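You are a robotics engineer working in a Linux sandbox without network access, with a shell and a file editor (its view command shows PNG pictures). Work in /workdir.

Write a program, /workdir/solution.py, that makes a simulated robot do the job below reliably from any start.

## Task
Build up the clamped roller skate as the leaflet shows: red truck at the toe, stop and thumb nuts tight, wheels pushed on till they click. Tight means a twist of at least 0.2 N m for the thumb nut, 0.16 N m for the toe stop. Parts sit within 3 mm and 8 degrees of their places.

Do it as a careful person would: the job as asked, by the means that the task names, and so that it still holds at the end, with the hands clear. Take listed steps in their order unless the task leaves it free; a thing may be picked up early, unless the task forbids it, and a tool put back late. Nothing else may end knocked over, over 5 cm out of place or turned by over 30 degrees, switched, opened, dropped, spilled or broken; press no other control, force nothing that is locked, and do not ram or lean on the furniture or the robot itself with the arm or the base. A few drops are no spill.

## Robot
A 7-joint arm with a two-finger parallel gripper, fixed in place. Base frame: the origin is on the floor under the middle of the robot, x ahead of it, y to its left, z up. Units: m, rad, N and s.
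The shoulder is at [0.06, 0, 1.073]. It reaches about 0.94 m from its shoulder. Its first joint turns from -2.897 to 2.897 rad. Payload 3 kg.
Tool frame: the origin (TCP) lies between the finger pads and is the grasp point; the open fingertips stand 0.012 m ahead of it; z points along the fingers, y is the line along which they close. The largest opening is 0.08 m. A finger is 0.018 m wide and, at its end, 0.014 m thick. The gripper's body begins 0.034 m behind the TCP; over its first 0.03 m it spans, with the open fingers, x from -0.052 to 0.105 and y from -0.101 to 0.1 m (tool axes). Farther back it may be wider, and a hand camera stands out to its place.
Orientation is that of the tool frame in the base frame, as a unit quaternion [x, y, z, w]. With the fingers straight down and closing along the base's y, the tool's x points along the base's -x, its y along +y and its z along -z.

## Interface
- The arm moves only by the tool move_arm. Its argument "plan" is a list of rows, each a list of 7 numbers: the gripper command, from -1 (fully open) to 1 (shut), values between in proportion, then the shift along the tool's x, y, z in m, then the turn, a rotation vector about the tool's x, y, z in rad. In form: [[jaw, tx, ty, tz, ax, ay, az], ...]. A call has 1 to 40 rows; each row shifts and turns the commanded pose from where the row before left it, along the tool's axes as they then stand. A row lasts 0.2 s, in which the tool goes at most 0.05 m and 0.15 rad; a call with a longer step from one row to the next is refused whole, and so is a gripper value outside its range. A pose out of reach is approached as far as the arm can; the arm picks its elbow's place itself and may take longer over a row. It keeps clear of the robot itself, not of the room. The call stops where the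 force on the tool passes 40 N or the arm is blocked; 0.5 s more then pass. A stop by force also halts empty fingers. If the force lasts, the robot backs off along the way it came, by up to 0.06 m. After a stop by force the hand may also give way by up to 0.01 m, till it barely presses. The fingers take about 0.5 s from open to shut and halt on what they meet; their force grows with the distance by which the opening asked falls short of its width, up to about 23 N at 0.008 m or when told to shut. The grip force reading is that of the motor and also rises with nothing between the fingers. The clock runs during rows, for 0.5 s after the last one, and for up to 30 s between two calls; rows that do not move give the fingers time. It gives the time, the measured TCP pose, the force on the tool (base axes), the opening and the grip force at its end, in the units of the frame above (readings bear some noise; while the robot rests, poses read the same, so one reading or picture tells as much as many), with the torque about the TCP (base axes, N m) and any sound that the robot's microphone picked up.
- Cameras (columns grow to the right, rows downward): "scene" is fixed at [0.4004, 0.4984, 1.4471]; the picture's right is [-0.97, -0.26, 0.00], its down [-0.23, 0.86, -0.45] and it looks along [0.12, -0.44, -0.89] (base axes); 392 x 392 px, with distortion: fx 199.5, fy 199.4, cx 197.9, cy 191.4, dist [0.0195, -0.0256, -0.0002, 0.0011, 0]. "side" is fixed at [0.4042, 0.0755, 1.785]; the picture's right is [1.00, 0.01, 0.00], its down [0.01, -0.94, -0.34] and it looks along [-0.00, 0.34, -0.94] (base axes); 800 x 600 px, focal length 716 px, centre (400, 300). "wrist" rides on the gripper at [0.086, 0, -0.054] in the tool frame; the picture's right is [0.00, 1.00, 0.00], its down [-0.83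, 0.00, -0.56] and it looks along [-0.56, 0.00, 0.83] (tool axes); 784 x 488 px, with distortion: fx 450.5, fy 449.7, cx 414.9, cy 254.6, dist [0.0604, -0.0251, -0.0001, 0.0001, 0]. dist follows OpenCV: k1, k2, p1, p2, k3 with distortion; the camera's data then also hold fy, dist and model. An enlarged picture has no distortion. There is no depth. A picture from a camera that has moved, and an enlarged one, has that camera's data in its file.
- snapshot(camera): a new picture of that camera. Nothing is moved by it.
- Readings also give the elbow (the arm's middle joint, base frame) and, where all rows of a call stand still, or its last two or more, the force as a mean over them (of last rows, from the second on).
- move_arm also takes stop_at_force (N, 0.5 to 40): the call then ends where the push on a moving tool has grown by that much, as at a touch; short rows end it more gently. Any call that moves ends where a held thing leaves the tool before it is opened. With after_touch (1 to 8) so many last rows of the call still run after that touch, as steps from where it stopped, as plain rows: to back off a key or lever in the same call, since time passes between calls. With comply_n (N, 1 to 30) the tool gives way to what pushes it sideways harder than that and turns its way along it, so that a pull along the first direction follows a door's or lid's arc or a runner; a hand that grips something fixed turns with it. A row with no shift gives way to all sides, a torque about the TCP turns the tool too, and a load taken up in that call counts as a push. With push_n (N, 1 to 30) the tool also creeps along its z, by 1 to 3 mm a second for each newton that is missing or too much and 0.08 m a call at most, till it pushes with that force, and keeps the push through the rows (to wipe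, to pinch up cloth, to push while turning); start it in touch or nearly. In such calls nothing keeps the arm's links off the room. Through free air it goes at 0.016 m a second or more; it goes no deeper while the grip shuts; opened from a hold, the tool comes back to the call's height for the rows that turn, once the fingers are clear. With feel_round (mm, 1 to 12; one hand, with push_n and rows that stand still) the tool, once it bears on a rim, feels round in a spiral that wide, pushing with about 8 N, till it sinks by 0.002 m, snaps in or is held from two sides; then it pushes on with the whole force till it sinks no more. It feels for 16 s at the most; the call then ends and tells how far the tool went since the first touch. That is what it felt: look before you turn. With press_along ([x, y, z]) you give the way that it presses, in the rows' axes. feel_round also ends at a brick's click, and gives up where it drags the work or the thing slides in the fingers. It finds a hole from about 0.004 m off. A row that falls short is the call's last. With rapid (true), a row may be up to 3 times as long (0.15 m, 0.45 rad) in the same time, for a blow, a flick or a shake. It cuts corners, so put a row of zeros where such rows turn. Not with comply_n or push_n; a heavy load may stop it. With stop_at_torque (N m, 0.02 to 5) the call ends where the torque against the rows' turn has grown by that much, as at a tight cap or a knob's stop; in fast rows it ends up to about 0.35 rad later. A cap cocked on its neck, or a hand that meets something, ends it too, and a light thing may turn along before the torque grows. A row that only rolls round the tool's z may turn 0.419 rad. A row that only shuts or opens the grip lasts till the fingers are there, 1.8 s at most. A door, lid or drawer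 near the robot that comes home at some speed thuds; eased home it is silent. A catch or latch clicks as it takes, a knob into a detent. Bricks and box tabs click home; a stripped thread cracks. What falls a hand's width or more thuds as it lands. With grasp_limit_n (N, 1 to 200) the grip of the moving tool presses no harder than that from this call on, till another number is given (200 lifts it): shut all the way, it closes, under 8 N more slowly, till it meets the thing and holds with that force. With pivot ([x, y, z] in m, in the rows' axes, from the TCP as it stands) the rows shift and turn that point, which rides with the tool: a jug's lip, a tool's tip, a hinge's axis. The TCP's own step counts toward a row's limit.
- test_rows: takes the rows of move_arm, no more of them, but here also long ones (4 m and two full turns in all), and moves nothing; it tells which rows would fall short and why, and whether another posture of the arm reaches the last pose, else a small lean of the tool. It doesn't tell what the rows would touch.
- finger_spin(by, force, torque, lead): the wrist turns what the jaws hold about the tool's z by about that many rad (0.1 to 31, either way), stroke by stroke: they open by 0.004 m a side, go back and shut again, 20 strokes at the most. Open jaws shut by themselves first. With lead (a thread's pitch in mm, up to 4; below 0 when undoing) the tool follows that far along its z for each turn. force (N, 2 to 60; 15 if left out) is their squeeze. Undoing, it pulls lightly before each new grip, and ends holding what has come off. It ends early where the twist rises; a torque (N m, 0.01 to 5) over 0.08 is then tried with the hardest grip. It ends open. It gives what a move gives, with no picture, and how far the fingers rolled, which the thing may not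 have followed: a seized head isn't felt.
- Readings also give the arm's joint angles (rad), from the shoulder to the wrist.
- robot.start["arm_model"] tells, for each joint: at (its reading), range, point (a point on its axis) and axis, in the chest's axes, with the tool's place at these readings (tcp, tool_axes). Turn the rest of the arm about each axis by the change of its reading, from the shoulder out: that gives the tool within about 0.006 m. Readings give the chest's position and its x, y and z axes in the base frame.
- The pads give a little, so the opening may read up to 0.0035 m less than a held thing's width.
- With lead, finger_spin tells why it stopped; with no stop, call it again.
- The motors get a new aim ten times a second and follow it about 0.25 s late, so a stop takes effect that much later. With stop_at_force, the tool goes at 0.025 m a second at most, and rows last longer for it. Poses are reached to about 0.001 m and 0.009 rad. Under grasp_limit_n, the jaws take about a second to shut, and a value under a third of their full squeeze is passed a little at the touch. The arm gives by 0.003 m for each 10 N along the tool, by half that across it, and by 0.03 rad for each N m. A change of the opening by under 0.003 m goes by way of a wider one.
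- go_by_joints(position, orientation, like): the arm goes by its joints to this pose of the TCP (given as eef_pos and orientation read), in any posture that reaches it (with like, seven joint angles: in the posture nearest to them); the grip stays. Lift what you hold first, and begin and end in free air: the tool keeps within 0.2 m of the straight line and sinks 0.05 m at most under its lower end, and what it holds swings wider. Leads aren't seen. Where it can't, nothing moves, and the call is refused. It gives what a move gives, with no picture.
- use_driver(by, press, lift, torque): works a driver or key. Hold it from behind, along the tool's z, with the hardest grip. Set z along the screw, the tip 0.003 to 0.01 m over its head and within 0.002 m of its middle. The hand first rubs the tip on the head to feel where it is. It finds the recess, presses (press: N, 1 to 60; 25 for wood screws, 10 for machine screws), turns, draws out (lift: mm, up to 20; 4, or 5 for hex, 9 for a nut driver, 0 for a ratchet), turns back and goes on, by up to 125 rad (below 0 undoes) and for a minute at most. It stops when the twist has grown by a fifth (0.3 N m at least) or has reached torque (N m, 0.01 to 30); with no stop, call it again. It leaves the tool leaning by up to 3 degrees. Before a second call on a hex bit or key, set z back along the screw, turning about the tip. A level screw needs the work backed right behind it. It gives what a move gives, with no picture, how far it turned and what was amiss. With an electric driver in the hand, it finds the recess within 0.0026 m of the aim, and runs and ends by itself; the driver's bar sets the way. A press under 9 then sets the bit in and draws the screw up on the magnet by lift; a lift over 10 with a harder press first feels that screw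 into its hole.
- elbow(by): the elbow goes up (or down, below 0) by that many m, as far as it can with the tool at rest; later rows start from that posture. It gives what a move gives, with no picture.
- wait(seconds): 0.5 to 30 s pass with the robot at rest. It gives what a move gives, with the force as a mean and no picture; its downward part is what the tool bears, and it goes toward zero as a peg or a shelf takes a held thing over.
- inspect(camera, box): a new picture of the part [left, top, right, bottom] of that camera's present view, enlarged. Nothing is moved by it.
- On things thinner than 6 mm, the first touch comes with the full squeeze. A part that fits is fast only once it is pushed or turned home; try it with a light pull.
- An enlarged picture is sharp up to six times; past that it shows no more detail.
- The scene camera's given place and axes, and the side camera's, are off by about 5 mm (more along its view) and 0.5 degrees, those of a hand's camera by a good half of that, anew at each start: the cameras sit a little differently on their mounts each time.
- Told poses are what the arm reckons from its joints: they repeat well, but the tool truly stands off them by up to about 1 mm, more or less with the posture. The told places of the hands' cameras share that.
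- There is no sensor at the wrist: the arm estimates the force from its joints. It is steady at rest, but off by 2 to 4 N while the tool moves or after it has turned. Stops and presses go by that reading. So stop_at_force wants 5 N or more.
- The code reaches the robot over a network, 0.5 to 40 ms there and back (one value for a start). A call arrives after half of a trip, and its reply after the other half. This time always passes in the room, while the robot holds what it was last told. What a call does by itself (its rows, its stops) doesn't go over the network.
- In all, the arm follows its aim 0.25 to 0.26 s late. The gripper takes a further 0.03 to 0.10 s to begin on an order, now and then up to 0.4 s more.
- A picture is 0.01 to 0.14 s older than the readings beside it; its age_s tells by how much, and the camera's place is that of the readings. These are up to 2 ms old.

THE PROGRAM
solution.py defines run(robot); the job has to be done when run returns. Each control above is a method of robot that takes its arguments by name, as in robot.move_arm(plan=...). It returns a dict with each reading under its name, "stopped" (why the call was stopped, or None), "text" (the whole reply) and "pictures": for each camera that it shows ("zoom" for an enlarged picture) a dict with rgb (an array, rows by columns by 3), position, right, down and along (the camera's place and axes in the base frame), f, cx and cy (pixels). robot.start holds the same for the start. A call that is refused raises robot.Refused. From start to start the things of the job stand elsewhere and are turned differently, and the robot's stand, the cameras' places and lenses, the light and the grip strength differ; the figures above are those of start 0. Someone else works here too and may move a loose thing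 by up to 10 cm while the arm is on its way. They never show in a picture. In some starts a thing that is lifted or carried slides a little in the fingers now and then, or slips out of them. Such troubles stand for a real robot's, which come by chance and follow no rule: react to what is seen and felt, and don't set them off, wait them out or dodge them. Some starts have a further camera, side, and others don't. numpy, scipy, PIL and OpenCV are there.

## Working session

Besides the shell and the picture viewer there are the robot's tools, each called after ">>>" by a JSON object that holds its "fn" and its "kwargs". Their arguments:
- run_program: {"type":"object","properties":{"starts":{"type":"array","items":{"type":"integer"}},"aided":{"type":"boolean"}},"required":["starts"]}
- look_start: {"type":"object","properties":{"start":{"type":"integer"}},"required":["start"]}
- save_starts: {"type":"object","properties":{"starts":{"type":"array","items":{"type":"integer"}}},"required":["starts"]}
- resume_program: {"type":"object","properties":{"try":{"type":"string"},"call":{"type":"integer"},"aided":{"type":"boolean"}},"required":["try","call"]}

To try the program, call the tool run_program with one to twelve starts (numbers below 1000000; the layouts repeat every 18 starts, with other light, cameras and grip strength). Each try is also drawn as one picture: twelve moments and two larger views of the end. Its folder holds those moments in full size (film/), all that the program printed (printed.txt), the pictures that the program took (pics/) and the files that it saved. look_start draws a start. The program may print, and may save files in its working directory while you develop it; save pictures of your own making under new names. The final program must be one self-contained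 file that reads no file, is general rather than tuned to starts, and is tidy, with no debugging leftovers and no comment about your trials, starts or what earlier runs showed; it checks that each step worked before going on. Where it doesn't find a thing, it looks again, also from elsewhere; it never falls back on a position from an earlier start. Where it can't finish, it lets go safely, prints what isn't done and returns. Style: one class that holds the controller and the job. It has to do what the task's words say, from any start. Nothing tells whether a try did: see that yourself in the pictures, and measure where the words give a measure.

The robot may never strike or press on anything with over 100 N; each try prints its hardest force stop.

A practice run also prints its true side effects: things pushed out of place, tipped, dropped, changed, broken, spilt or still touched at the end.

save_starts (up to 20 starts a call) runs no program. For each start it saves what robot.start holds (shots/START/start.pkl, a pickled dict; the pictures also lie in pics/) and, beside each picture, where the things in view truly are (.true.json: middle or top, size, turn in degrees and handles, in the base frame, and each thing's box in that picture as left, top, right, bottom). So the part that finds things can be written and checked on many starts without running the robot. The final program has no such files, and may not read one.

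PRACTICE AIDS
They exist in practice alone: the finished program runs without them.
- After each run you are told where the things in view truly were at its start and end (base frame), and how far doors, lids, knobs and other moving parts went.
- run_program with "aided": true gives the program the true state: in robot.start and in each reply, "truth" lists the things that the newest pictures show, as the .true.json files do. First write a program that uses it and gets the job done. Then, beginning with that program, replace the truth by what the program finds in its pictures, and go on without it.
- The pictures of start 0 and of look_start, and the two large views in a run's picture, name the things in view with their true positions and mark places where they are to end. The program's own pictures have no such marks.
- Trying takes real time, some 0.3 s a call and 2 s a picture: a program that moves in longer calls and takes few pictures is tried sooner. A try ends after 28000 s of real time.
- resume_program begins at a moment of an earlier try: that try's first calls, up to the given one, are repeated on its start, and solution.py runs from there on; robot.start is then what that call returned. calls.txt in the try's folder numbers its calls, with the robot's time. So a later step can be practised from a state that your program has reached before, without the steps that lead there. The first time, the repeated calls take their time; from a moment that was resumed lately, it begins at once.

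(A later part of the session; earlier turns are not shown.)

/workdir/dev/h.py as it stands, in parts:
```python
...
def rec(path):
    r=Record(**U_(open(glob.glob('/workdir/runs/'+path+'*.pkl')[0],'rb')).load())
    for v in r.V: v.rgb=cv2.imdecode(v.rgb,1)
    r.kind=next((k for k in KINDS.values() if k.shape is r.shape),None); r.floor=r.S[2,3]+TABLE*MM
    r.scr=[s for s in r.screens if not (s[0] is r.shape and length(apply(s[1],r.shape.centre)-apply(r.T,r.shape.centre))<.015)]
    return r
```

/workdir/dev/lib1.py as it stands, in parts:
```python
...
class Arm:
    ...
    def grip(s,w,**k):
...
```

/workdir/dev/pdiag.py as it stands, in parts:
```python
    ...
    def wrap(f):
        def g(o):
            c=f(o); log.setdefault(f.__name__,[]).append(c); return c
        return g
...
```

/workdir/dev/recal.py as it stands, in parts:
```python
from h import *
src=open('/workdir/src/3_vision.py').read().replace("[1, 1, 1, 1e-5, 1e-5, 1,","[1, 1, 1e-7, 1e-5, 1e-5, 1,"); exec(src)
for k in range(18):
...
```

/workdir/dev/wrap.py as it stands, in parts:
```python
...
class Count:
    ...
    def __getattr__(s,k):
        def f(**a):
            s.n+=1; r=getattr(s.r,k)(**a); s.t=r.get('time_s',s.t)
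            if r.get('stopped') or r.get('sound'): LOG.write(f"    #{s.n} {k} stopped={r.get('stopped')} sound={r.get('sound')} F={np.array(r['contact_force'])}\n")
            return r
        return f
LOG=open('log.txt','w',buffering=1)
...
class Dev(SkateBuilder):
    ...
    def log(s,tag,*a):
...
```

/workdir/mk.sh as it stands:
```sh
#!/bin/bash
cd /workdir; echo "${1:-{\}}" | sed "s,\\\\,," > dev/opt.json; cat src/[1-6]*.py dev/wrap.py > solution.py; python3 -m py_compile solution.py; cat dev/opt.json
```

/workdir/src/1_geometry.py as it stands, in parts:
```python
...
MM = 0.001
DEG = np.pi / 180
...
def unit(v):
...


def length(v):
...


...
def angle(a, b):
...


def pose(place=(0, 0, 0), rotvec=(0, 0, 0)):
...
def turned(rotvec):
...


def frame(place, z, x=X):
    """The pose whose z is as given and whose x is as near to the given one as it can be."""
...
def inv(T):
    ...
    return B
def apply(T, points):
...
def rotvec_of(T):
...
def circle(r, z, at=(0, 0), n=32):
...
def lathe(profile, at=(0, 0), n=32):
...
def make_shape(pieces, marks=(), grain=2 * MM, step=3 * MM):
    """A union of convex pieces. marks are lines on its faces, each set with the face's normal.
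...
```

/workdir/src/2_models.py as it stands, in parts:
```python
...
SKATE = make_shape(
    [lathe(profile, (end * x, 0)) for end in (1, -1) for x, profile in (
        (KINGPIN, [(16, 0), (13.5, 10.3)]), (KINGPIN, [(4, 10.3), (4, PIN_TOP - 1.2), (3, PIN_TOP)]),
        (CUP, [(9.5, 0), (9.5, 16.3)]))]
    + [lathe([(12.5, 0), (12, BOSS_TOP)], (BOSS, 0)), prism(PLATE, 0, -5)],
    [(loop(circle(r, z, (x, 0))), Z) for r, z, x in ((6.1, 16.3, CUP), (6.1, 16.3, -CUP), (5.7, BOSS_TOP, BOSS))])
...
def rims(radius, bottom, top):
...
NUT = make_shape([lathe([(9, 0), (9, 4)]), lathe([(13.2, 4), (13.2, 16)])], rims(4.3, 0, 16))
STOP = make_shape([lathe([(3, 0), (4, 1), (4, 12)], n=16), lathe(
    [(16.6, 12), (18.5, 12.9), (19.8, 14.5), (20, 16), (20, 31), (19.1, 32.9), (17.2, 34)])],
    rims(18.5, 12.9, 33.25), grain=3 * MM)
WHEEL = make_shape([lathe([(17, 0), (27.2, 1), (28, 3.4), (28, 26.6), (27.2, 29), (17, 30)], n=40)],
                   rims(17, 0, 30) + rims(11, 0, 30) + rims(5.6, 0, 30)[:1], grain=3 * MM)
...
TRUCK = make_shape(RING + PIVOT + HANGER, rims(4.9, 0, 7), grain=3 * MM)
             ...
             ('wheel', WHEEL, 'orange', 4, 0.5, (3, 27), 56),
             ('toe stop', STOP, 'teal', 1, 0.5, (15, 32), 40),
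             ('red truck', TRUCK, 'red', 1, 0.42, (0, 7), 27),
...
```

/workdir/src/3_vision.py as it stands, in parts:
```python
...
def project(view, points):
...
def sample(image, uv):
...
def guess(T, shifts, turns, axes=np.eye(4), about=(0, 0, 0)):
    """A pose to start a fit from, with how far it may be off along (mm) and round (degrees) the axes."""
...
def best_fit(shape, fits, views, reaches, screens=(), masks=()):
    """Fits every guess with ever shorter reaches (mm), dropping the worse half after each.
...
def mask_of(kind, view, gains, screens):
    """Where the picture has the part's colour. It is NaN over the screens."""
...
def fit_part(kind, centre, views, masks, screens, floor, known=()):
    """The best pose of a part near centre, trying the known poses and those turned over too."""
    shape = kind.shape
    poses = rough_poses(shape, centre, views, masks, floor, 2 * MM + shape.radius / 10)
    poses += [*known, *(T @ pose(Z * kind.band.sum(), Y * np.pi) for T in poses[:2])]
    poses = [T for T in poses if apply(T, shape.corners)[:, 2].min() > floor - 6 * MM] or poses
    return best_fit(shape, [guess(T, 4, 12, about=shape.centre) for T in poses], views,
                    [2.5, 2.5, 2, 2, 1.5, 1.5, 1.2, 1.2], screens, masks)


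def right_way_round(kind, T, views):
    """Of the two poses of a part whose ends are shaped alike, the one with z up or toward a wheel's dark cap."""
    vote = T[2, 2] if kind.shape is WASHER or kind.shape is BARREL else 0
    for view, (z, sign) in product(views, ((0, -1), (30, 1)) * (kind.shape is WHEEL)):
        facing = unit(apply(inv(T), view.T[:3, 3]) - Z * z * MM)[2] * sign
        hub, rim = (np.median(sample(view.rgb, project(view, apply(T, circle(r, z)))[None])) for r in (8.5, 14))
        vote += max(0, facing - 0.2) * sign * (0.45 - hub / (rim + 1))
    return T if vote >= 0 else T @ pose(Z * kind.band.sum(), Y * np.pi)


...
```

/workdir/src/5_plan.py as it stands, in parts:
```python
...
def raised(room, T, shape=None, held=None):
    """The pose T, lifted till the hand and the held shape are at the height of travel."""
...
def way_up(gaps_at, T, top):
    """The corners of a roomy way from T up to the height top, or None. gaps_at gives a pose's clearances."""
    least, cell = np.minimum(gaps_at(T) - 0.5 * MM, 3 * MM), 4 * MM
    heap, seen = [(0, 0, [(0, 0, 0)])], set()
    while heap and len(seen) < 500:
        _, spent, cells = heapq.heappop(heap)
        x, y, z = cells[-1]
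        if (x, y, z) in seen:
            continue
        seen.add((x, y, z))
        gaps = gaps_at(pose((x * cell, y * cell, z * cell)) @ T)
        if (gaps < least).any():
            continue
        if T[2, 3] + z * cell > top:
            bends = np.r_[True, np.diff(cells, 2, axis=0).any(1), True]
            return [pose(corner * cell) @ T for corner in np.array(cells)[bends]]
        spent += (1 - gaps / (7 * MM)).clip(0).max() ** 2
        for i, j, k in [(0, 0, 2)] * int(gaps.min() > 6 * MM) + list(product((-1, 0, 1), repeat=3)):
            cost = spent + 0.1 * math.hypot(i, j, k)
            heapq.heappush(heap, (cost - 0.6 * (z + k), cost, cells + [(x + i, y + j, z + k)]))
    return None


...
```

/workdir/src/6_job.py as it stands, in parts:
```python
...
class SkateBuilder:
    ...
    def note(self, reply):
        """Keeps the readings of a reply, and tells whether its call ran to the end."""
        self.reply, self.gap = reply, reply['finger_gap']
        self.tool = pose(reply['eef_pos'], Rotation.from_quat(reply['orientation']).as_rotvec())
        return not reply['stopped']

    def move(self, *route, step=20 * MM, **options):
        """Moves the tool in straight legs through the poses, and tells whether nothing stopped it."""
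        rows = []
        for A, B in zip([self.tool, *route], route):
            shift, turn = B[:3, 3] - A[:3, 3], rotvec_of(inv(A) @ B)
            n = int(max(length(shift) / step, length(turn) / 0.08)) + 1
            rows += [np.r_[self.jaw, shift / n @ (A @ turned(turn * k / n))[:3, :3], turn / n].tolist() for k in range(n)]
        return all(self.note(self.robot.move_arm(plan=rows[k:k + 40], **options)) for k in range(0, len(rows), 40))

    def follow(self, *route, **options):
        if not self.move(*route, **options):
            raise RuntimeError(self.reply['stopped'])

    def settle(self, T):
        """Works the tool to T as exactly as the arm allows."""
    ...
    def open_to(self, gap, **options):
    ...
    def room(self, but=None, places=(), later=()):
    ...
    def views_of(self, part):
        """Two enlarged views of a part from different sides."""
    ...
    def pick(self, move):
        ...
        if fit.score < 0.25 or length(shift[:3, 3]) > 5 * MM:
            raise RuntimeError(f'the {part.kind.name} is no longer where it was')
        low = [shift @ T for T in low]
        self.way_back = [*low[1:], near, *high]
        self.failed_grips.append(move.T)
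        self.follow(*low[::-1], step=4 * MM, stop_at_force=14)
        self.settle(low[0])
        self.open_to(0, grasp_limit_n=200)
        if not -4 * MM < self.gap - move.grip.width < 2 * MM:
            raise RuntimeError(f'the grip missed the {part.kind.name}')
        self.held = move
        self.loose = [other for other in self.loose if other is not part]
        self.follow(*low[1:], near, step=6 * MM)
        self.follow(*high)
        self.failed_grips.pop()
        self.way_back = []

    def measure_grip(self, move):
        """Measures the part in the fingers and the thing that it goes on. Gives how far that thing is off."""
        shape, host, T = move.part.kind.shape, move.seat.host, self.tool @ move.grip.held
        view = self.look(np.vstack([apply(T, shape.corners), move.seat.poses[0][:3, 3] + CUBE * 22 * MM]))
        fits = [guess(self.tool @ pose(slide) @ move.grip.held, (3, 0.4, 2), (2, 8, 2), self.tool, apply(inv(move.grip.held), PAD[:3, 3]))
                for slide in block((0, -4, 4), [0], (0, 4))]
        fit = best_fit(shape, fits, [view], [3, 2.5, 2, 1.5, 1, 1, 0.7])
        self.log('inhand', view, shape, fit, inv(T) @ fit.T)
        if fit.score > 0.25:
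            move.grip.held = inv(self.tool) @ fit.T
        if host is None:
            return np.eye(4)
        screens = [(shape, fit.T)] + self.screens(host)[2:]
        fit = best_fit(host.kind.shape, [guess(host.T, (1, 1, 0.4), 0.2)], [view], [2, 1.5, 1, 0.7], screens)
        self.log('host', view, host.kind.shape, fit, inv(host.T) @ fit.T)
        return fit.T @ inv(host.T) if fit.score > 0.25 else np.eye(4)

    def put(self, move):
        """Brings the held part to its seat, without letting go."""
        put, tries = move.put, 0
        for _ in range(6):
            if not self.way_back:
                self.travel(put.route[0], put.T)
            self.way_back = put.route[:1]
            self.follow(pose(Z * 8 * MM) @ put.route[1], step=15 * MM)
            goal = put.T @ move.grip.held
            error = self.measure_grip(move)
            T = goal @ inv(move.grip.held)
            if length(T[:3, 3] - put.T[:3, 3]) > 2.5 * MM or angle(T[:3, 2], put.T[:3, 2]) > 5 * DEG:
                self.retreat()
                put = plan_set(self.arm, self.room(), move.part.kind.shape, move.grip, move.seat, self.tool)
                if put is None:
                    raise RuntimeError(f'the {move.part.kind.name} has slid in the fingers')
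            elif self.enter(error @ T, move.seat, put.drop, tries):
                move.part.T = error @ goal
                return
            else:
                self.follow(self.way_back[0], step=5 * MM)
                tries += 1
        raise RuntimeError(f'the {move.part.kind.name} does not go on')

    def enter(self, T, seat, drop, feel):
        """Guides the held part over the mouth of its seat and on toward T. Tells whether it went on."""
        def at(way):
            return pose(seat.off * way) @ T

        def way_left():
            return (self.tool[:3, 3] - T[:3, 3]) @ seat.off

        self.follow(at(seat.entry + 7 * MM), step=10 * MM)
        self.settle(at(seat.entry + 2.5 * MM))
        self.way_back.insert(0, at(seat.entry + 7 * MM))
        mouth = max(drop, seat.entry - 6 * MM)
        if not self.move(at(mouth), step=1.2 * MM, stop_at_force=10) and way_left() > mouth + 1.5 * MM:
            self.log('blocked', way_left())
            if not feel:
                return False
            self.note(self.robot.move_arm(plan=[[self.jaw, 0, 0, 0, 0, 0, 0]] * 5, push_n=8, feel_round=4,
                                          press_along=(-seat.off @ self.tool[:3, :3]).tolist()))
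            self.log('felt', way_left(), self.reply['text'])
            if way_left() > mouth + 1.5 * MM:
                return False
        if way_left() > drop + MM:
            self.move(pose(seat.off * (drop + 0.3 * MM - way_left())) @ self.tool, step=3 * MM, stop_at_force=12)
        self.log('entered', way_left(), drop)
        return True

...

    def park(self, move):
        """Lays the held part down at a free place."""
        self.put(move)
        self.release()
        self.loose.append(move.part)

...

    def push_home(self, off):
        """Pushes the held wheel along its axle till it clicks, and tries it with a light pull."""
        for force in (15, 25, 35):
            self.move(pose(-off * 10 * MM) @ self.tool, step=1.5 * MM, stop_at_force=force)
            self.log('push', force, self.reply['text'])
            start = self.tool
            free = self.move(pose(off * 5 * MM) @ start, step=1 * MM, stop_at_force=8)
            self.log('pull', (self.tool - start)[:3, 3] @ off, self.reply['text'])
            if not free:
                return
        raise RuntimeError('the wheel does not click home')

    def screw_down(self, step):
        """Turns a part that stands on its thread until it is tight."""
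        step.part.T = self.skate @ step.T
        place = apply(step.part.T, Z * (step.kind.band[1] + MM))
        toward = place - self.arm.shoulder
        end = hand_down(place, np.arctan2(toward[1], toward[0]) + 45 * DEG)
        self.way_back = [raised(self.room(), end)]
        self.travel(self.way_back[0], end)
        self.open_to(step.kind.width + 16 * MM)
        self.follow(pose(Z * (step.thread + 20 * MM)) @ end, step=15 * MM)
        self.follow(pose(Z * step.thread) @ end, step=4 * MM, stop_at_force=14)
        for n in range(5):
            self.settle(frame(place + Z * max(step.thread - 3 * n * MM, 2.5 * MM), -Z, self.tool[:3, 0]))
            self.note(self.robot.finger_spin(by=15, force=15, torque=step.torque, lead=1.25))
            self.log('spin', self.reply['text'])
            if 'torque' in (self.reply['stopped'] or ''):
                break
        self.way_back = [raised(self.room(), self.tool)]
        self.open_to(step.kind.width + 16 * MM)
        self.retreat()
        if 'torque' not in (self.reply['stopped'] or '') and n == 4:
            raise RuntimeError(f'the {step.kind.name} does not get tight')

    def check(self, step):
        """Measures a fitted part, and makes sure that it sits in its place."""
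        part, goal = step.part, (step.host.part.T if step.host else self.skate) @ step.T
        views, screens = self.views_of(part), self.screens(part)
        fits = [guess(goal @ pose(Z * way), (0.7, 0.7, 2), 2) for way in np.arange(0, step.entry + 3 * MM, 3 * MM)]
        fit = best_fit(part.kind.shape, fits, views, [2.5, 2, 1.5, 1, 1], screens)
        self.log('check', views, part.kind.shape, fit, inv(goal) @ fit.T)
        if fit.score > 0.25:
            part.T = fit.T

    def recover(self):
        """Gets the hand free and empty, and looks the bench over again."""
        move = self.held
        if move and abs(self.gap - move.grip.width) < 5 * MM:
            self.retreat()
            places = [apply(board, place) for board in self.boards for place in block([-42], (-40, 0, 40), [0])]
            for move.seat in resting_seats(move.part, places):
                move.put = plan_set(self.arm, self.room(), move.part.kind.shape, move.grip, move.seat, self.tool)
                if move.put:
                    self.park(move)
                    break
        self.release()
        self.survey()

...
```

```bash
cd /workdir; python3 - <<'E'
s=open('src/2_models.py').read()
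a=s.index("STOP = make_shape"); b=s.index("WHEEL = make_shape")
s=s[:a]+'''STOP = make_shape([lathe([(3, 0), (4, 1), (4, 12)], n=16), lathe([(17, 12), (20, 17), (20, 30.3), (19, 32.6), (17.2, 33.8)])],
                  rims(17.2, 12, 33.8)[1:])
'''+s[b:]
s=s.replace("0.5, (15, 32), 40)","0.5, (15.5, 31), 40)")
open('src/2_models.py','w').write(s)

s=open('src/3_vision.py').read()
s=s.replace('''    return best_fit(shape, [guess(T, 4, 12, about=shape.centre) for T in poses], views,
                    [2.5, 2.5, 2, 2, 1.5, 1.5, 1.2, 1.2], screens, masks)
''','''    fit = best_fit(shape, [guess(T, 4, 12, about=shape.centre) for T in poses], views,
                   [2.5, 2.5, 2, 2, 1.5, 1.5, 1.2, 1.2], screens, masks)
    if shape is TRUCK:
        return fit
    ends = [frame(middle, way * np.sign(fit.T[2, 2])) @ pose(-Z * kind.band.mean())
            for middle in [apply(fit.T, Z * kind.band.mean())] for way in (Z, -Z)] * int(abs(fit.T[2, 2]) > 0.97)
    fits = [guess(T, 3, 0.5) for T in ends] + [guess(T, 3, 5) for T in (fit.T, fit.T @ pose(Z * kind.band.sum(), Y * np.pi))]
    return best_fit(shape, fits, views, [2, 1.5, 1.2, 1.2], screens, masks)
''')
open('src/3_vision.py','w').write(s)

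s=open('src/5_plan.py').read()
s=s.replace("cost = spent + 0.1 * math.hypot(i, j, k)","cost = spent + 0.1 * math.hypot(i, j, k) + 2 * (z < 2 and (i, j) != (0, 0))")
open('src/5_plan.py','w').write(s)

s=open('src/6_job.py').read()
s=s.replace('''        self.tool = pose(reply['eef_pos'],''','''        self.tool = self.aim = pose(reply['eef_pos'],''')
a=s.index("    def move(self"); b=s.index("    def follow(")
s=s[:a]+'''    def move(self, *route, step=20 * MM, **options):
        """Moves the tool in straight legs through the poses, and tells whether nothing stopped it.
        Where the last move left the arm pressing on something, the legs begin at that move's aim."""
        rows, pressing = [], length(self.aim[:3, 3] - self.tool[:3, 3]) > 2 * MM
        for A, B in zip([self.aim if pressing else self.tool, *route], route):
            shift, turn = B[:3, 3] - A[:3, 3], rotvec_of(inv(A) @ B)
            n = int(max(length(shift) / step, length(turn) / 0.08)) + 1
            rows += [np.r_[self.jaw, shift / n @ (A @ turned(turn * k / n))[:3, :3], turn / n].tolist() for k in range(n)]
        if not all(self.note(self.robot.move_arm(plan=rows[k:k + 40], **options)) for k in range(0, len(rows), 40)):
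            return False
        self.aim = route[-1]
        return True

'''+s[b:]
a=s.index("    def enter(self"); b=s.index("    def park(")
s=s[:a]+'''    def enter(self, T, seat, drop):
        """Guides the held part over the mouth of its seat and on toward T. Tells whether it went on."""
        def at(way):
            return pose(seat.off * way) @ T

        def way_left():
            return (self.tool[:3, 3] - T[:3, 3]) @ seat.off

        self.follow(at(seat.entry + 7 * MM), step=10 * MM)
        self.settle(at(seat.entry + 2.5 * MM))
        self.way_back.insert(0, at(seat.entry + 7 * MM))
        caught = max(drop + 1.5 * MM, seat.entry - 3 * MM)
        self.move(at(max(drop - MM, seat.entry - 7 * MM)), step=1.2 * MM, stop_at_force=10)
        if way_left() > caught:
            self.log('blocked', way_left(), seat.entry)
            self.move(self.tool)
            self.note(self.robot.move_arm(plan=[[self.jaw, 0, 0, 0, 0, 0, 0]] * 5, push_n=8, feel_round=4,
                                          press_along=(-seat.off @ self.tool[:3, :3]).tolist()))
            self.log('felt', way_left(), self.reply['text'][-300:])
            if way_left() > caught:
                return False
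        if way_left() > drop + MM:
            self.move(pose(seat.off * (drop + 0.3 * MM - way_left())) @ self.tool, step=3 * MM, stop_at_force=12)
        self.log('entered', way_left(), drop)
        return True

    def release(self):
        """Stops pressing, opens the fingers a little, and draws the hand back."""
        self.move(self.tool)
        self.open_to(self.gap + 10 * MM)
        self.held = None
        self.retreat()

    def retreat(self):
        """Goes back to the height of travel by the way that the hand came."""
        way, self.way_back = [T for T in self.way_back if T[2, 3] > self.tool[2, 3] - 4 * MM], []
        for leg, step in ((way[:1], 8 * MM), (way[1:], 20 * MM)):
            if leg:
                self.move(*leg, step=step)

'''+s[b:]
s=s.replace("put, tries = move.put, 0","put = move.put").replace("put.drop, tries):","put.drop):").replace("                tries += 1\n","")
s=s.replace("if not -4 * MM < self.gap - move.grip.width < 2 * MM:\n","if not -5 * MM < self.gap - move.grip.width < 2 * MM:\n            self.open_to(move.gap - 10 * MM)\n")
a=s.index("    def push_home(self"); b=s.index("    def screw_down(")
s=s[:a]+'''    def push_home(self, off):
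        """Pushes the held wheel along its axle till it clicks, and tries it with a light pull."""
        for force in (18, 30):
            self.move(pose(-off * force * 0.7 * MM) @ self.tool, step=1.5 * MM, stop_at_force=force)
            self.log('push', force, self.reply['contact_force'])
            self.move(self.tool)
            home = self.tool
            self.move(pose(off * 5 * MM) @ home, step=1 * MM, stop_at_force=8)
            gave = (self.tool - home)[:3, 3] @ off
            self.log('pull', gave, self.reply['contact_force'])
            if gave < 1.5 * MM:
                return
        raise RuntimeError('the wheel does not click home')

'''+s[b:]
a=s.index("        for n in range(5):"); b=s.index("    def check(")
s=s[:a]+'''        for n in range(5):
            self.settle(frame(place + Z * max(step.thread - 3 * n * MM, 2.5 * MM), -Z, self.tool[:3, 0]))
            if not self.note(self.robot.finger_spin(by=15, force=15, torque=step.torque, lead=1.25)):
                break
            self.log('spin', self.reply['text'][-200:])
        why, self.way_back = self.reply['stopped'] or 'it keeps turning', [raised(self.room(), self.tool)]
        self.open_to(step.kind.width + 16 * MM)
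        self.retreat()
        if 'torque' not in why:
            self.check(step, step.thread)
            raise RuntimeError(f'the {step.kind.name} is not tight: {why}')

'''+s[b:]
a=s.index("    def check("); b=s.index("    def recover(")
s=s[:a]+'''    def check(self, step, slack=0):
        """Measures a fitted part, and makes sure that it sits in its place or no more than slack short of it."""
        part, goal = step.part, (step.host.part.T if step.host else self.skate) @ step.T
        views, screens = self.views_of(part), self.screens(part)
        fits = [guess(goal @ pose(Z * way), (0.7, 0.7, 2), 2) for way in np.arange(MM, step.entry + 3 * MM, 3 * MM)]
        fit = best_fit(part.kind.shape, fits, views, [2.5, 2, 1.5, 1, 1], screens)
        self.log('check', views, part.kind.shape, fit, inv(goal) @ fit.T)
        if fit.score < 0.22:
            self.fitted, step.part = [other for other in self.fitted if other is not part], None
            raise RuntimeError(f'the {part.kind.name} is not in its place')
        part.T = fit.T

'''+s[b:]
s=s.replace("guess(host.T, (1, 1, 0.4), 0.2)","guess(host.T, (1, 1, 0.4), 0.2 if host.kind.shape is SKATE else 1)")
open('src/6_job.py','w').write(s)
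s=open('dev/wrap.py').read()
s=s.replace("""if r.get('stopped') or r.get('sound'): LOG.write(f"    #{s.n} {k} stopped={r.get('stopped')} sound={r.get('sound')} F={np.array(r['contact_force'])}\\n")""",
"""ex={a:b for a,b in r.items() if a not in ('stopped','text','time_s','eef_pos','orientation','contact_force','moment','finger_gap','grip_force','joint angles','elbow','chest position','chest axes','pictures','mean force','truth')}
            if r.get('stopped') or ex: LOG.write(f"    #{s.n} {k} {(r.get('stopped') or '').replace('stopped in ','').replace('the force on the tool','F').split(';')[0][:60]} {ex or ''} F={np.array(r.get('contact_force',0))}\\n")""")
open('dev/wrap.py','w').write(s)
E
./mk.sh; cat > dev/t18.py <<'E'
from h import *
for n in ('016_start13/003','016_start13/001','016_start5/001','016_start5/062','016_start5/047','016_start5/008','016_start5/073'):
    r=rec(n); M=[mask_of(r.kind,v,r.gains,r.scr) for v in r.V]; t=time.time()
    f=fit_part(r.kind,apply(r.T,r.shape.centre),r.V,M,r.scr,r.floor,[r.T]); print(n,round(f.score,2),round(angle(f.T[:3,2],Z)/DEG,1),(apply(f.T,r.shape.corners)[:,2].min()-r.floor)*1000,time.time()-t)
for n in ('073','075','079','081','085','087'):
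    r=rec('016_start5/'+n)
    for view in r.V:
      for z,sign in ((0,-1),(30,1)):
        facing = unit(apply(inv(r.T), view.T[:3, 3]) - Z * z * MM)[2] * sign
        hub, rim = (np.median(sample(view.rgb, project(view, apply(r.T, circle(q, z)))[None])) for q in (8.5, 14))
        if facing>.1: print(n,z,round(facing,2),hub,rim)
E
python3 dev/t18.py
```

```text
{}
016_start13/003 0.81 179.7 9.513361427586297 0.5033042430877686
016_start13/001 0.37 3.6 9.242236987929807 0.3985769748687744
016_start5/001 0.53 1.3 1.6820624435878173 0.4293019771575928
016_start5/062 0.59 1.1 7.996620261388032 0.4090268611907959
016_start5/047 0.76 0.1 0.736460985640508 0.34165143966674805
016_start5/008 0.84 0.1 18.771487362080897 0.3537108898162842
016_start5/073 0.87 90.0 8.54669733462976 0.492387056350708
073 0 0.4 53.0 111.5
073 30 0.34 22.0 65.5
075 30 0.78 28.0 125.0
079 30 0.43 31.5 122.5
079 0 0.39 52.0 91.0
081 0 0.85 58.0 72.0
085 0 0.3 39.0 85.5
085 30 0.39 30.5 106.0
087 30 0.78 29.0 116.0
```

```bash
cd /workdir; sed -i 's/(0.45 - hub/(0.4 - hub/' src/3_vision.py; ./mk.sh; cat > dev/rep.sh <<'E'
#!/bin/bash
# summary of logs of a batch
for d in /workdir/runs/$1_*; do echo "## $(basename $d) $(grep -c '^==' $d/log.txt) installs; $(tail -1 $d/log.txt | cut -c1-60)"; awk '/^==/{h=$0} /^!!|blocked|felt|left the tool|passed its limit|was blocked/{ if(h!=""){print h; h=""}; print substr($0,1,130)}' $d/log.txt | head -${2:-14}; done
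E
chmod +x dev/rep.sh
```

```text
{}
```

>>> {"fn": "run_program", "kwargs": {"starts": [3600,3601,3602,3603,3604,3606,3607,3611,13]}}

```text
start 3600: the program ran to its end; ended at 787 s after 366 calls; force stops 0; side effects: none; picture: runs/017_start3600/film.png
truly, at the start (base frame, m): cushion washer middle [0.4, 0.502, 0.76], turned -45.0 degrees; blue barrel cushion middle [0.369, 0.269, 0.746], turned 153.0 degrees; silver skate truck middle [0.485, 0.531, 0.757], turned 54.0 degrees; yellow cone cushion middle [0.439, 0.668, 0.752], turned -169.0 degrees; cushion washer middle [0.361, 0.541, 0.76], turned -45.0 degrees; cushion washer middle [0.638, 0.304, 0.76], turned -60.0 degrees; blue barrel cushion middle [0.698, 0.381, 0.752], turned -86.0 degrees; red skate truck middle [0.731, 0.295, 0.771], turned -60.0 degrees; yellow cone cushion middle [0.394, 0.217, 0.746], turned -32.0 degrees; cushion washer middle [0.666, 0.257, 0.76], turned -60.0 degrees; thumb nut middle [0.182, 0.555, 0.748], turned -36.0 degrees; skate wheel middle [0.23, 0.466, 0.776], turned 45.0 degrees; skate wheel middle [0.286, 0.409, 0.776], turned 45.0 degrees; thumb nut middle [0.621, 0.114, 0.753], turned 31.0 degrees; skate wheel middle [0.519, 0.218, 0.776], turned 30.0 degrees; skate wheel middle [0.56, 0.149, 0.776], turned 30.0 degrees
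truly, at the end (base frame, m): cushion washer middle [0.522, 0.411, 0.882], turned -40.0 degrees; blue barrel cushion middle [0.522, 0.412, 0.89], turned 154.0 degrees; silver skate truck middle [0.55, 0.267, 0.765], turned -15.0 degrees; yellow cone cushion middle [0.439, 0.667, 0.752], turned -169.0 degrees; cushion washer middle [0.361, 0.541, 0.76], turned -45.0 degrees; cushion washer middle [0.455, 0.346, 0.882], turned -53.0 degrees; blue barrel cushion middle [0.456, 0.345, 0.89], turned -51.0 degrees; red skate truck middle [0.534, 0.424, 0.899], turned -45.0 degrees; yellow cone cushion middle [0.394, 0.217, 0.746], turned -32.0 degrees; cushion washer middle [0.665, 0.257, 0.76], turned -60.0 degrees; thumb nut middle [0.182, 0.555, 0.748], turned -36.0 degrees; skate wheel middle [0.23, 0.466, 0.776], turned 45.0 degrees; skate wheel middle [0.286, 0.409, 0.776], turned 45.0 degrees; thumb nut middle [0.621, 0.114, 0.753], turned 31.0 degrees; skate wheel middle [0.518, 0.216, 0.776], turned -150.0 degrees; skate wheel middle [0.558, 0.148, 0.776], turned -150.0 degrees
blue cushion at the toe: the blue cushion is no longer where it was
silver truck at the heel: stopped in row 26: the force on the tool changed by as much as was asked; the commanded pose now lies on the row's line, as far along as the tool got
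silver truck at the heel: the silver truck is not in its place
silver truck at the heel: no grip on the silver truck was found
silver truck at the heel: no grip on the silver truck was found

start 3601: the program ran to its end; ended at 1171 s after 557 calls; force stops 0; side effects: none; picture: runs/017_start3601/film.png
truly, at the start (base frame, m): cushion washer middle [0.638, 0.172, 0.76], turned -90.0 degrees; blue barrel cushion middle [0.624, 0.103, 0.746], turned 29.0 degrees; silver skate truck middle [0.707, 0.152, 0.758], turned -178.0 degrees; yellow cone cushion middle [0.746, 0.223, 0.754], turned -148.0 degrees; cushion washer middle [0.638, 0.227, 0.76], turned -90.0 degrees; cushion washer middle [0.638, -0.128, 0.76], turned -90.0 degrees; blue barrel cushion middle [0.556, -0.307, 0.746], turned -81.0 degrees; red skate truck middle [0.728, -0.074, 0.754], turned -109.0 degrees; yellow cone cushion middle [0.496, 0.094, 0.751], turned -70.0 degrees; cushion washer middle [0.638, -0.183, 0.76], turned -90.0 degrees; thumb nut middle [0.594, 0.351, 0.748], turned 147.0 degrees; skate wheel middle [0.492, 0.267, 0.776], turned 0.0 degrees; skate wheel middle [0.492, 0.187, 0.776], turned 0.0 degrees; thumb nut middle [0.573, -0.238, 0.756], turned -90.0 degrees; skate wheel middle [0.492, -0.143, 0.776], turned 0.0 degrees; skate wheel middle [0.492, -0.223, 0.776], turned 0.0 degrees
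truly, at the end (base frame, m): cushion washer middle [0.566, 0.022, 0.882], turned -90.0 degrees; blue barrel cushion middle [0.66, 0.022, 0.89], turned 25.0 degrees; silver skate truck middle [0.549, 0.022, 0.899], turned 92.0 degrees; yellow cone cushion middle [0.66, 0.022, 0.91], turned -146.0 degrees; cushion washer middle [0.638, 0.227, 0.76], turned -90.0 degrees; cushion washer middle [0.66, 0.022, 0.882], turned -73.0 degrees; blue barrel cushion middle [0.566, 0.022, 0.891], turned -81.0 degrees; red skate truck middle [0.677, 0.022, 0.899], turned -90.0 degrees; yellow cone cushion middle [0.55, 0.266, 0.754], turned -130.0 degrees; cushion washer middle [0.638, -0.183, 0.76], turned -90.0 degrees; thumb nut middle [0.594, 0.351, 0.748], turned 147.0 degrees; skate wheel middle [0.492, 0.267, 0.776], turned 0.0 degrees; skate wheel middle [0.492, 0.187, 0.776], turned 0.0 degrees; thumb nut middle [0.573, -0.238, 0.756], turned -90.0 degrees; skate wheel middle [0.492, -0.143, 0.776], turned 0.0 degrees; skate wheel middle [0.492, -0.223, 0.776], turned 0.0 degrees
yellow cushion at the toe: the yellow cushion is not in its place
yellow cushion at the heel: no grip on the yellow cushion was found
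yellow cushion at the heel: no grip on the yellow cushion was found
yellow cushion at the heel: no grip on the yellow cushion was found
yellow cushion at the heel: no grip on the yellow cushion was found

start 3602: the program ran to its end; ended at 667 s after 341 calls; force stops 0; side effects: none; picture: runs/017_start3602/film.png
truly, at the start (base frame, m): cushion washer middle [0.212, 0.713, 0.76], turned -36.0 degrees; blue barrel cushion middle [0.32, 0.651, 0.754], turned -150.0 degrees; silver skate truck middle [0.321, 0.747, 0.754], turned 19.0 degrees; yellow cone cushion middle [0.145, 0.481, 0.746], turned -113.0 degrees; cushion washer middle [0.168, 0.745, 0.76], turned -36.0 degrees; cushion washer middle [0.453, 0.46, 0.76], turned -50.0 degrees; blue barrel cushion middle [0.364, 0.46, 0.746], turned -74.0 degrees; red skate truck middle [0.531, 0.57, 0.758], turned 4.0 degrees; yellow cone cushion middle [0.555, 0.295, 0.746], turned -150.0 degrees; cushion washer middle [0.489, 0.418, 0.76], turned -50.0 degrees; thumb nut middle [0.151, 0.687, 0.756], turned 38.0 degrees; skate wheel middle [0.05, 0.649, 0.776], turned 54.0 degrees; skate wheel middle [0.115, 0.603, 0.776], turned 54.0 degrees; thumb nut middle [0.508, 0.304, 0.753], turned 33.0 degrees; skate wheel middle [0.351, 0.355, 0.776], turned 40.0 degrees; skate wheel middle [0.402, 0.293, 0.776], turned 40.0 degrees
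truly, at the end (base frame, m): cushion washer middle [0.279, 0.522, 0.882], turned -74.0 degrees; blue barrel cushion middle [0.345, 0.588, 0.89], turned -149.0 degrees; silver skate truck middle [0.266, 0.504, 0.905], turned 68.0 degrees; yellow cone cushion middle [0.145, 0.481, 0.746], turned -113.0 degrees; cushion washer middle [0.168, 0.745, 0.76], turned -36.0 degrees; cushion washer middle [0.345, 0.588, 0.882], turned -64.0 degrees; blue barrel cushion middle [0.279, 0.522, 0.89], turned -69.0 degrees; red skate truck middle [0.357, 0.6, 0.899], turned -44.0 degrees; yellow cone cushion middle [0.555, 0.295, 0.746], turned -150.0 degrees; cushion washer middle [0.489, 0.418, 0.76], turned -50.0 degrees; thumb nut middle [0.151, 0.687, 0.756], turned 38.0 degrees; skate wheel middle [0.05, 0.649, 0.776], turned 54.0 degrees; skate wheel middle [0.115, 0.603, 0.776], turned 54.0 degrees; thumb nut middle [0.508, 0.304, 0.753], turned 33.0 degrees; skate wheel middle [0.351, 0.355, 0.776], turned 40.0 degrees; skate wheel middle [0.402, 0.293, 0.776], turned 40.0 degrees
silver truck at the heel: the silver truck is not in its place
silver truck at the heel: no grip on the silver truck was found
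silver truck at the heel: the silver truck is no longer where it was
silver truck at the heel: the silver truck is no longer where it was

start 3603: the program crashed; ended at 89 s after 42 calls; force stops 0; side effects: skate truck0 is still touched; picture: runs/017_start3603/film.png
truly, at the start (base frame, m): cushion washer middle [0.685, 0.354, 0.76], turned -90.0 degrees; blue barrel cushion middle [0.664, 0.56, 0.746], turned -139.0 degrees; silver skate truck middle [0.769, 0.311, 0.757], turned 61.0 degrees; yellow cone cushion middle [0.471, 0.19, 0.746], turned -18.0 degrees; cushion washer middle [0.685, 0.409, 0.76], turned -90.0 degrees; cushion washer middle [0.684, 0.078, 0.76], turned -92.0 degrees; blue barrel cushion middle [0.651, 0.164, 0.754], turned -58.0 degrees; red skate truck middle [0.767, 0.123, 0.757], turned -136.0 degrees; yellow cone cushion middle [0.763, -0.029, 0.754], turned -27.0 degrees; cushion washer middle [0.682, 0.023, 0.76], turned -92.0 degrees; thumb nut middle [0.651, 0.487, 0.756], turned 63.0 degrees; skate wheel middle [0.539, 0.45, 0.776], turned 0.0 degrees; skate wheel middle [0.539, 0.37, 0.776], turned 0.0 degrees; thumb nut middle [0.557, -0.093, 0.748], turned 77.0 degrees; skate wheel middle [0.537, 0.069, 0.776], turned -2.0 degrees; skate wheel middle [0.534, -0.011, 0.776], turned -2.0 degrees
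truly, at the end (base frame, m): cushion washer middle [0.685, 0.354, 0.76], turned -90.0 degrees; blue barrel cushion middle [0.664, 0.56, 0.746], turned -139.0 degrees; silver skate truck middle [0.771, 0.309, 0.758], turned 60.0 degrees; yellow cone cushion middle [0.471, 0.19, 0.746], turned -18.0 degrees; cushion washer middle [0.685, 0.409, 0.76], turned -90.0 degrees; cushion washer middle [0.684, 0.078, 0.76], turned -92.0 degrees; blue barrel cushion middle [0.651, 0.164, 0.754], turned -58.0 degrees; red skate truck middle [0.767, 0.123, 0.757], turned -136.0 degrees; yellow cone cushion middle [0.763, -0.029, 0.754], turned -27.0 degrees; cushion washer middle [0.682, 0.023, 0.76], turned -92.0 degrees; thumb nut middle [0.651, 0.487, 0.756], turned 63.0 degrees; skate wheel middle [0.539, 0.45, 0.776], turned 0.0 degrees; skate wheel middle [0.539, 0.37, 0.776], turned 0.0 degrees; thumb nut middle [0.557, -0.093, 0.748], turned 77.0 degrees; skate wheel middle [0.537, 0.069, 0.776], turned -2.0 degrees; skate wheel middle [0.534, -0.011, 0.776], turned -2.0 degrees
Traceback (most recent call last):
  File "solution.py", line 1585, in run
    try: J.build()
         ~~~~~~~^^
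  File "solution.py", line 1507, in build
    self.tidy(steps)
    ~~~~~~~~~^^^^^^^
  File "solution.py", line 1417, in tidy
    self.pick(move)
    ~~~~~~~~~^^^^^^
  File "solution.py", line 1566, in pick
    super().pick(m); LOG.write(f"  gap {s.gap*1000:.1f} of {m.grip.width*1000:.1f}\n")
    ~~~~~~~~~~~~^^^
  File "solution.py", line 1285, in pick
    raise RuntimeError(f'the grip missed the {part.kind.name}')
RuntimeError: the grip missed the silver truck

start 3604: the program ran to its end; ended at 692 s after 359 calls; force stops 0; side effects: none; picture: runs/017_start3604/film.png
truly, at the start (base frame, m): cushion washer middle [0.192, 0.571, 0.76], turned -4.0 degrees; blue barrel cushion middle [0.115, 0.616, 0.754], turned -16.0 degrees; silver skate truck middle [0.184, 0.721, 0.758], turned 122.0 degrees; yellow cone cushion middle [0.288, 0.654, 0.746], turned -75.0 degrees; cushion washer middle [0.137, 0.576, 0.76], turned -4.0 degrees; cushion washer middle [0.539, 0.564, 0.76], turned 7.0 degrees; blue barrel cushion middle [0.65, 0.513, 0.754], turned 79.0 degrees; red skate truck middle [0.585, 0.647, 0.771], turned 7.0 degrees; yellow cone cushion middle [0.316, 0.566, 0.754], turned 44.0 degrees; cushion washer middle [0.594, 0.571, 0.76], turned 7.0 degrees; thumb nut middle [0.109, 0.51, 0.756], turned -26.0 degrees; skate wheel middle [0.086, 0.433, 0.776], turned 86.0 degrees; skate wheel middle [0.166, 0.427, 0.776], turned 86.0 degrees; thumb nut middle [0.702, 0.466, 0.751], turned -63.0 degrees; skate wheel middle [0.572, 0.421, 0.776], turned 97.0 degrees; skate wheel middle [0.652, 0.431, 0.776], turned 97.0 degrees
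truly, at the end (base frame, m): cushion washer middle [0.378, 0.516, 0.882], turned -23.0 degrees; blue barrel cushion middle [0.378, 0.609, 0.89], turned -7.0 degrees; silver skate truck middle [0.379, 0.5, 0.914], turned -175.0 degrees; yellow cone cushion middle [0.288, 0.654, 0.746], turned -75.0 degrees; cushion washer middle [0.137, 0.576, 0.76], turned -4.0 degrees; cushion washer middle [0.378, 0.61, 0.882], turned 8.0 degrees; blue barrel cushion middle [0.378, 0.516, 0.89], turned 86.0 degrees; red skate truck middle [0.378, 0.627, 0.899], turned 0.0 degrees; yellow cone cushion middle [0.316, 0.566, 0.754], turned 44.0 degrees; cushion washer middle [0.594, 0.572, 0.76], turned 7.0 degrees; thumb nut middle [0.109, 0.51, 0.756], turned -26.0 degrees; skate wheel middle [0.086, 0.433, 0.776], turned 86.0 degrees; skate wheel middle [0.166, 0.427, 0.776], turned 86.0 degrees; thumb nut middle [0.702, 0.466, 0.751], turned -64.0 degrees; skate wheel middle [0.572, 0.422, 0.776], turned 97.0 degrees; skate wheel middle [0.652, 0.432, 0.776], turned 97.0 degrees
washer at the heel: stopped in row 7: the held thing left the tool; the commanded pose is now the measured one
silver truck at the heel: the silver truck is not in its place
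silver truck at the heel: no view of the silver truck was found
silver truck at the heel: no view of the silver truck was found
silver truck at the heel: no view of the silver truck was found

start 3606: the program ran to its end; ended at 1860 s after 742 calls; force stops 0; side effects: none; picture: runs/017_start3606/film.png
truly, at the start (base frame, m): cushion washer middle [0.64, 0.042, 0.76], turned -75.0 degrees; blue barrel cushion middle [0.743, 0.187, 0.754], turned -38.0 degrees; silver skate truck middle [0.699, 0.116, 0.771], turned -75.0 degrees; yellow cone cushion middle [0.526, -0.026, 0.751], turned -75.0 degrees; cushion washer middle [0.625, 0.095, 0.76], turned -75.0 degrees; cushion washer middle [0.673, -0.279, 0.76], turned -95.0 degrees; blue barrel cushion middle [0.576, -0.502, 0.746], turned 15.0 degrees; red skate truck middle [0.744, -0.341, 0.771], turned -95.0 degrees; yellow cone cushion middle [0.79, -0.168, 0.746], turned 92.0 degrees; cushion washer middle [0.668, -0.334, 0.76], turned -95.0 degrees; thumb nut middle [0.576, 0.138, 0.756], turned -110.0 degrees; skate wheel middle [0.474, 0.095, 0.776], turned 15.0 degrees; skate wheel middle [0.495, 0.018, 0.776], turned 15.0 degrees; thumb nut middle [0.686, -0.515, 0.748], turned 130.0 degrees; skate wheel middle [0.526, -0.281, 0.776], turned -5.0 degrees; skate wheel middle [0.519, -0.36, 0.776], turned -5.0 degrees
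truly, at the end (base frame, m): cushion washer middle [0.566, -0.128, 0.882], turned -66.0 degrees; blue barrel cushion middle [0.66, -0.127, 0.89], turned -52.0 degrees; silver skate truck middle [0.549, -0.128, 0.9], turned 89.0 degrees; yellow cone cushion middle [0.66, -0.128, 0.909], turned -178.0 degrees; cushion washer middle [0.567, -0.128, 0.918], turned -75.0 degrees; cushion washer middle [0.66, -0.127, 0.882], turned -88.0 degrees; blue barrel cushion middle [0.566, -0.128, 0.89], turned -5.0 degrees; red skate truck middle [0.676, -0.128, 0.9], turned -91.0 degrees; yellow cone cushion middle [0.567, -0.128, 0.909], turned 79.0 degrees; cushion washer middle [0.66, -0.128, 0.918], turned -97.0 degrees; thumb nut middle [0.66, -0.128, 0.928], turned -139.0 degrees; skate wheel middle [0.54, -0.072, 0.914], turned -1.0 degrees; skate wheel middle [0.687, -0.184, 0.914], turned -2.0 degrees; thumb nut middle [0.566, -0.128, 0.928], turned 103.0 degrees; skate wheel middle [0.688, -0.073, 0.914], turned 179.0 degrees; skate wheel middle [0.537, -0.183, 0.914], turned -1.0 degrees
toe stop: stopped in row 14: the force on the tool changed by as much as was asked; the commanded pose now lies on the row's line, as far along as the tool got
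yellow cushion at the toe: the yellow cushion does not go on

start 3607: the program ran to its end; ended at 1408 s after 620 calls; force stops 0; side effects: none; picture: runs/017_start3607/film.png
truly, at the start (base frame, m): cushion washer middle [0.651, 0.145, 0.76], turned -84.0 degrees; blue barrel cushion middle [0.791, -0.047, 0.746], turned 105.0 degrees; silver skate truck middle [0.777, 0.169, 0.762], turned -175.0 degrees; yellow cone cushion middle [0.453, 0.075, 0.746], turned -174.0 degrees; cushion washer middle [0.645, 0.199, 0.76], turned -84.0 degrees; cushion washer middle [0.631, -0.195, 0.76], turned -84.0 degrees; blue barrel cushion middle [0.437, -0.135, 0.746], turned 73.0 degrees; red skate truck middle [0.712, -0.242, 0.771], turned -84.0 degrees; yellow cone cushion middle [0.575, -0.114, 0.746], turned 69.0 degrees; cushion washer middle [0.636, -0.249, 0.76], turned -84.0 degrees; thumb nut middle [0.531, 0.282, 0.751], turned -59.0 degrees; skate wheel middle [0.495, 0.224, 0.776], turned 6.0 degrees; skate wheel middle [0.504, 0.144, 0.776], turned 6.0 degrees; thumb nut middle [0.556, -0.303, 0.756], turned -48.0 degrees; skate wheel middle [0.487, -0.225, 0.776], turned 6.0 degrees; skate wheel middle [0.495, -0.304, 0.776], turned 6.0 degrees
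truly, at the end (base frame, m): cushion washer middle [0.566, -0.028, 0.882], turned -88.0 degrees; blue barrel cushion middle [0.66, -0.027, 0.89], turned 103.0 degrees; silver skate truck middle [0.549, -0.028, 0.9], turned 89.0 degrees; yellow cone cushion middle [0.567, -0.028, 0.909], turned 116.0 degrees; cushion washer middle [0.566, -0.028, 0.918], turned -88.0 degrees; cushion washer middle [0.66, -0.028, 0.882], turned -66.0 degrees; blue barrel cushion middle [0.566, -0.028, 0.89], turned 79.0 degrees; red skate truck middle [0.676, -0.027, 0.9], turned -91.0 degrees; yellow cone cushion middle [0.66, -0.028, 0.909], turned 141.0 degrees; cushion washer middle [0.659, -0.028, 0.918], turned -85.0 degrees; thumb nut middle [0.566, -0.028, 0.928], turned -72.0 degrees; skate wheel middle [0.537, -0.083, 0.914], turned 179.0 degrees; skate wheel middle [0.688, 0.028, 0.914], turned -1.0 degrees; thumb nut middle [0.66, -0.028, 0.928], turned -72.0 degrees; skate wheel middle [0.687, -0.083, 0.914], turned 179.0 degrees; skate wheel middle [0.54, 0.029, 0.914], turned 177.0 degrees

start 3611: the program ran to its end; ended at 1784 s after 803 calls; force stops 0; side effects: none; picture: runs/017_start3611/film.png
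truly, at the start (base frame, m): cushion washer middle [0.668, 0.119, 0.76], turned -87.0 degrees; blue barrel cushion middle [0.537, -0.152, 0.75], turned -74.0 degrees; silver skate truck middle [0.74, 0.056, 0.754], turned -130.0 degrees; yellow cone cushion middle [0.555, 0.038, 0.746], turned -178.0 degrees; cushion washer middle [0.665, 0.174, 0.76], turned -87.0 degrees; cushion washer middle [0.638, -0.228, 0.76], turned -90.0 degrees; blue barrel cushion middle [0.704, -0.327, 0.754], turned -113.0 degrees; red skate truck middle [0.729, -0.161, 0.754], turned -89.0 degrees; yellow cone cushion middle [0.517, -0.394, 0.746], turned 19.0 degrees; cushion washer middle [0.638, -0.283, 0.76], turned -90.0 degrees; thumb nut middle [0.614, 0.186, 0.756], turned -159.0 degrees; skate wheel middle [0.518, 0.207, 0.776], turned 3.0 degrees; skate wheel middle [0.521, 0.127, 0.776], turned 3.0 degrees; thumb nut middle [0.562, -0.45, 0.748], turned 78.0 degrees; skate wheel middle [0.492, -0.243, 0.776], turned 0.0 degrees; skate wheel middle [0.492, -0.323, 0.776], turned 0.0 degrees
truly, at the end (base frame, m): cushion washer middle [0.566, -0.078, 0.882], turned -56.0 degrees; blue barrel cushion middle [0.66, -0.078, 0.89], turned -80.0 degrees; silver skate truck middle [0.55, -0.078, 0.9], turned 88.0 degrees; yellow cone cushion middle [0.659, -0.077, 0.909], turned 118.0 degrees; cushion washer middle [0.567, -0.078, 0.918], turned -102.0 degrees; cushion washer middle [0.66, -0.078, 0.882], turned -69.0 degrees; blue barrel cushion middle [0.566, -0.078, 0.89], turned -117.0 degrees; red skate truck middle [0.676, -0.078, 0.9], turned -91.0 degrees; yellow cone cushion middle [0.567, -0.078, 0.909], turned -54.0 degrees; cushion washer middle [0.659,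 -0.077, 0.918], turned 10.0 degrees; thumb nut middle [0.66, -0.078, 0.928], turned -178.0 degrees; skate wheel middle [0.541, -0.022, 0.914], turned -2.0 degrees; skate wheel middle [0.687, -0.133, 0.914], turned 179.0 degrees; thumb nut middle [0.566, -0.078, 0.928], turned 52.0 degrees; skate wheel middle [0.688, -0.022, 0.914], turned -1.0 degrees; skate wheel middle [0.537, -0.133, 0.914], turned 178.0 degrees
toe stop: the toe stop is no longer where it was
washer at the toe: stopped in row 7: the held thing left the tool; the commanded pose is now the measured one
washer at the toe: the held thing left the tool; the commanded pose is now the measured one
washer at the toe: stopped in row 12: the held thing left the tool; the commanded pose is now the measured one
thumb nut at the heel: stopped in row 8: the held thing left the tool; the commanded pose is now the measured one

start 13: the program ran to its end; ended at 618 s after 322 calls; force stops 0; side effects: none; picture: runs/017_start13/film.png
truly, at the start (base frame, m): cushion washer middle [0.331, 0.555, 0.76], turned -40.0 degrees; blue barrel cushion middle [0.217, 0.563, 0.754], turned 174.0 degrees; silver skate truck middle [0.338, 0.649, 0.771], turned -40.0 degrees; yellow cone cushion middle [0.106, 0.623, 0.746], turned 33.0 degrees; cushion washer middle [0.289, 0.59, 0.76], turned -40.0 degrees; cushion washer middle [0.491, 0.323, 0.76], turned -45.0 degrees; blue barrel cushion middle [0.673, 0.302, 0.752], turned 19.0 degrees; red skate truck middle [0.625, 0.398, 0.757], turned 90.0 degrees; yellow cone cushion middle [0.508, 0.369, 0.754], turned 12.0 degrees; cushion washer middle [0.53, 0.284, 0.76], turned -45.0 degrees; thumb nut middle [0.187, 0.598, 0.756], turned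 127.0 degrees; skate wheel middle [0.164, 0.504, 0.776], turned 50.0 degrees; skate wheel middle [0.226, 0.453, 0.776], turned 50.0 degrees; thumb nut middle [0.578, 0.175, 0.748], turned 61.0 degrees; skate wheel middle [0.398, 0.208, 0.776], turned 45.0 degrees; skate wheel middle [0.455, 0.152, 0.776], turned 45.0 degrees
truly, at the end (base frame, m): cushion washer middle [0.349, 0.38, 0.882], turned -54.0 degrees; blue barrel cushion middle [0.415, 0.447, 0.89], turned -178.0 degrees; silver skate truck middle [0.338, 0.649, 0.771], turned -40.0 degrees; yellow cone cushion middle [0.106, 0.623, 0.746], turned 33.0 degrees; cushion washer middle [0.289, 0.59, 0.76], turned -40.0 degrees; cushion washer middle [0.416, 0.446, 0.882], turned -19.0 degrees; blue barrel cushion middle [0.35, 0.38, 0.89], turned 7.0 degrees; red skate truck middle [0.423, 0.467, 0.902], turned -88.0 degrees; yellow cone cushion middle [0.508, 0.369, 0.754], turned 12.0 degrees; cushion washer middle [0.53, 0.284, 0.76], turned -45.0 degrees; thumb nut middle [0.187, 0.598, 0.756], turned 127.0 degrees; skate wheel middle [0.164, 0.504, 0.776], turned 50.0 degrees; skate wheel middle [0.226, 0.453, 0.776], turned 50.0 degrees; thumb nut middle [0.578, 0.175, 0.748], turned 61.0 degrees; skate wheel middle [0.399, 0.208, 0.776], turned 45.0 degrees; skate wheel middle [0.455, 0.152, 0.776], turned 45.0 degrees
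blue cushion at the toe: stopped in row 7: the held thing left the tool; the commanded pose is now the measured one
red truck at the toe: the red truck is not in its place
red truck at the toe: no red truck was found
red truck at the toe: no red truck was found
red truck at the toe: no red truck was found
```

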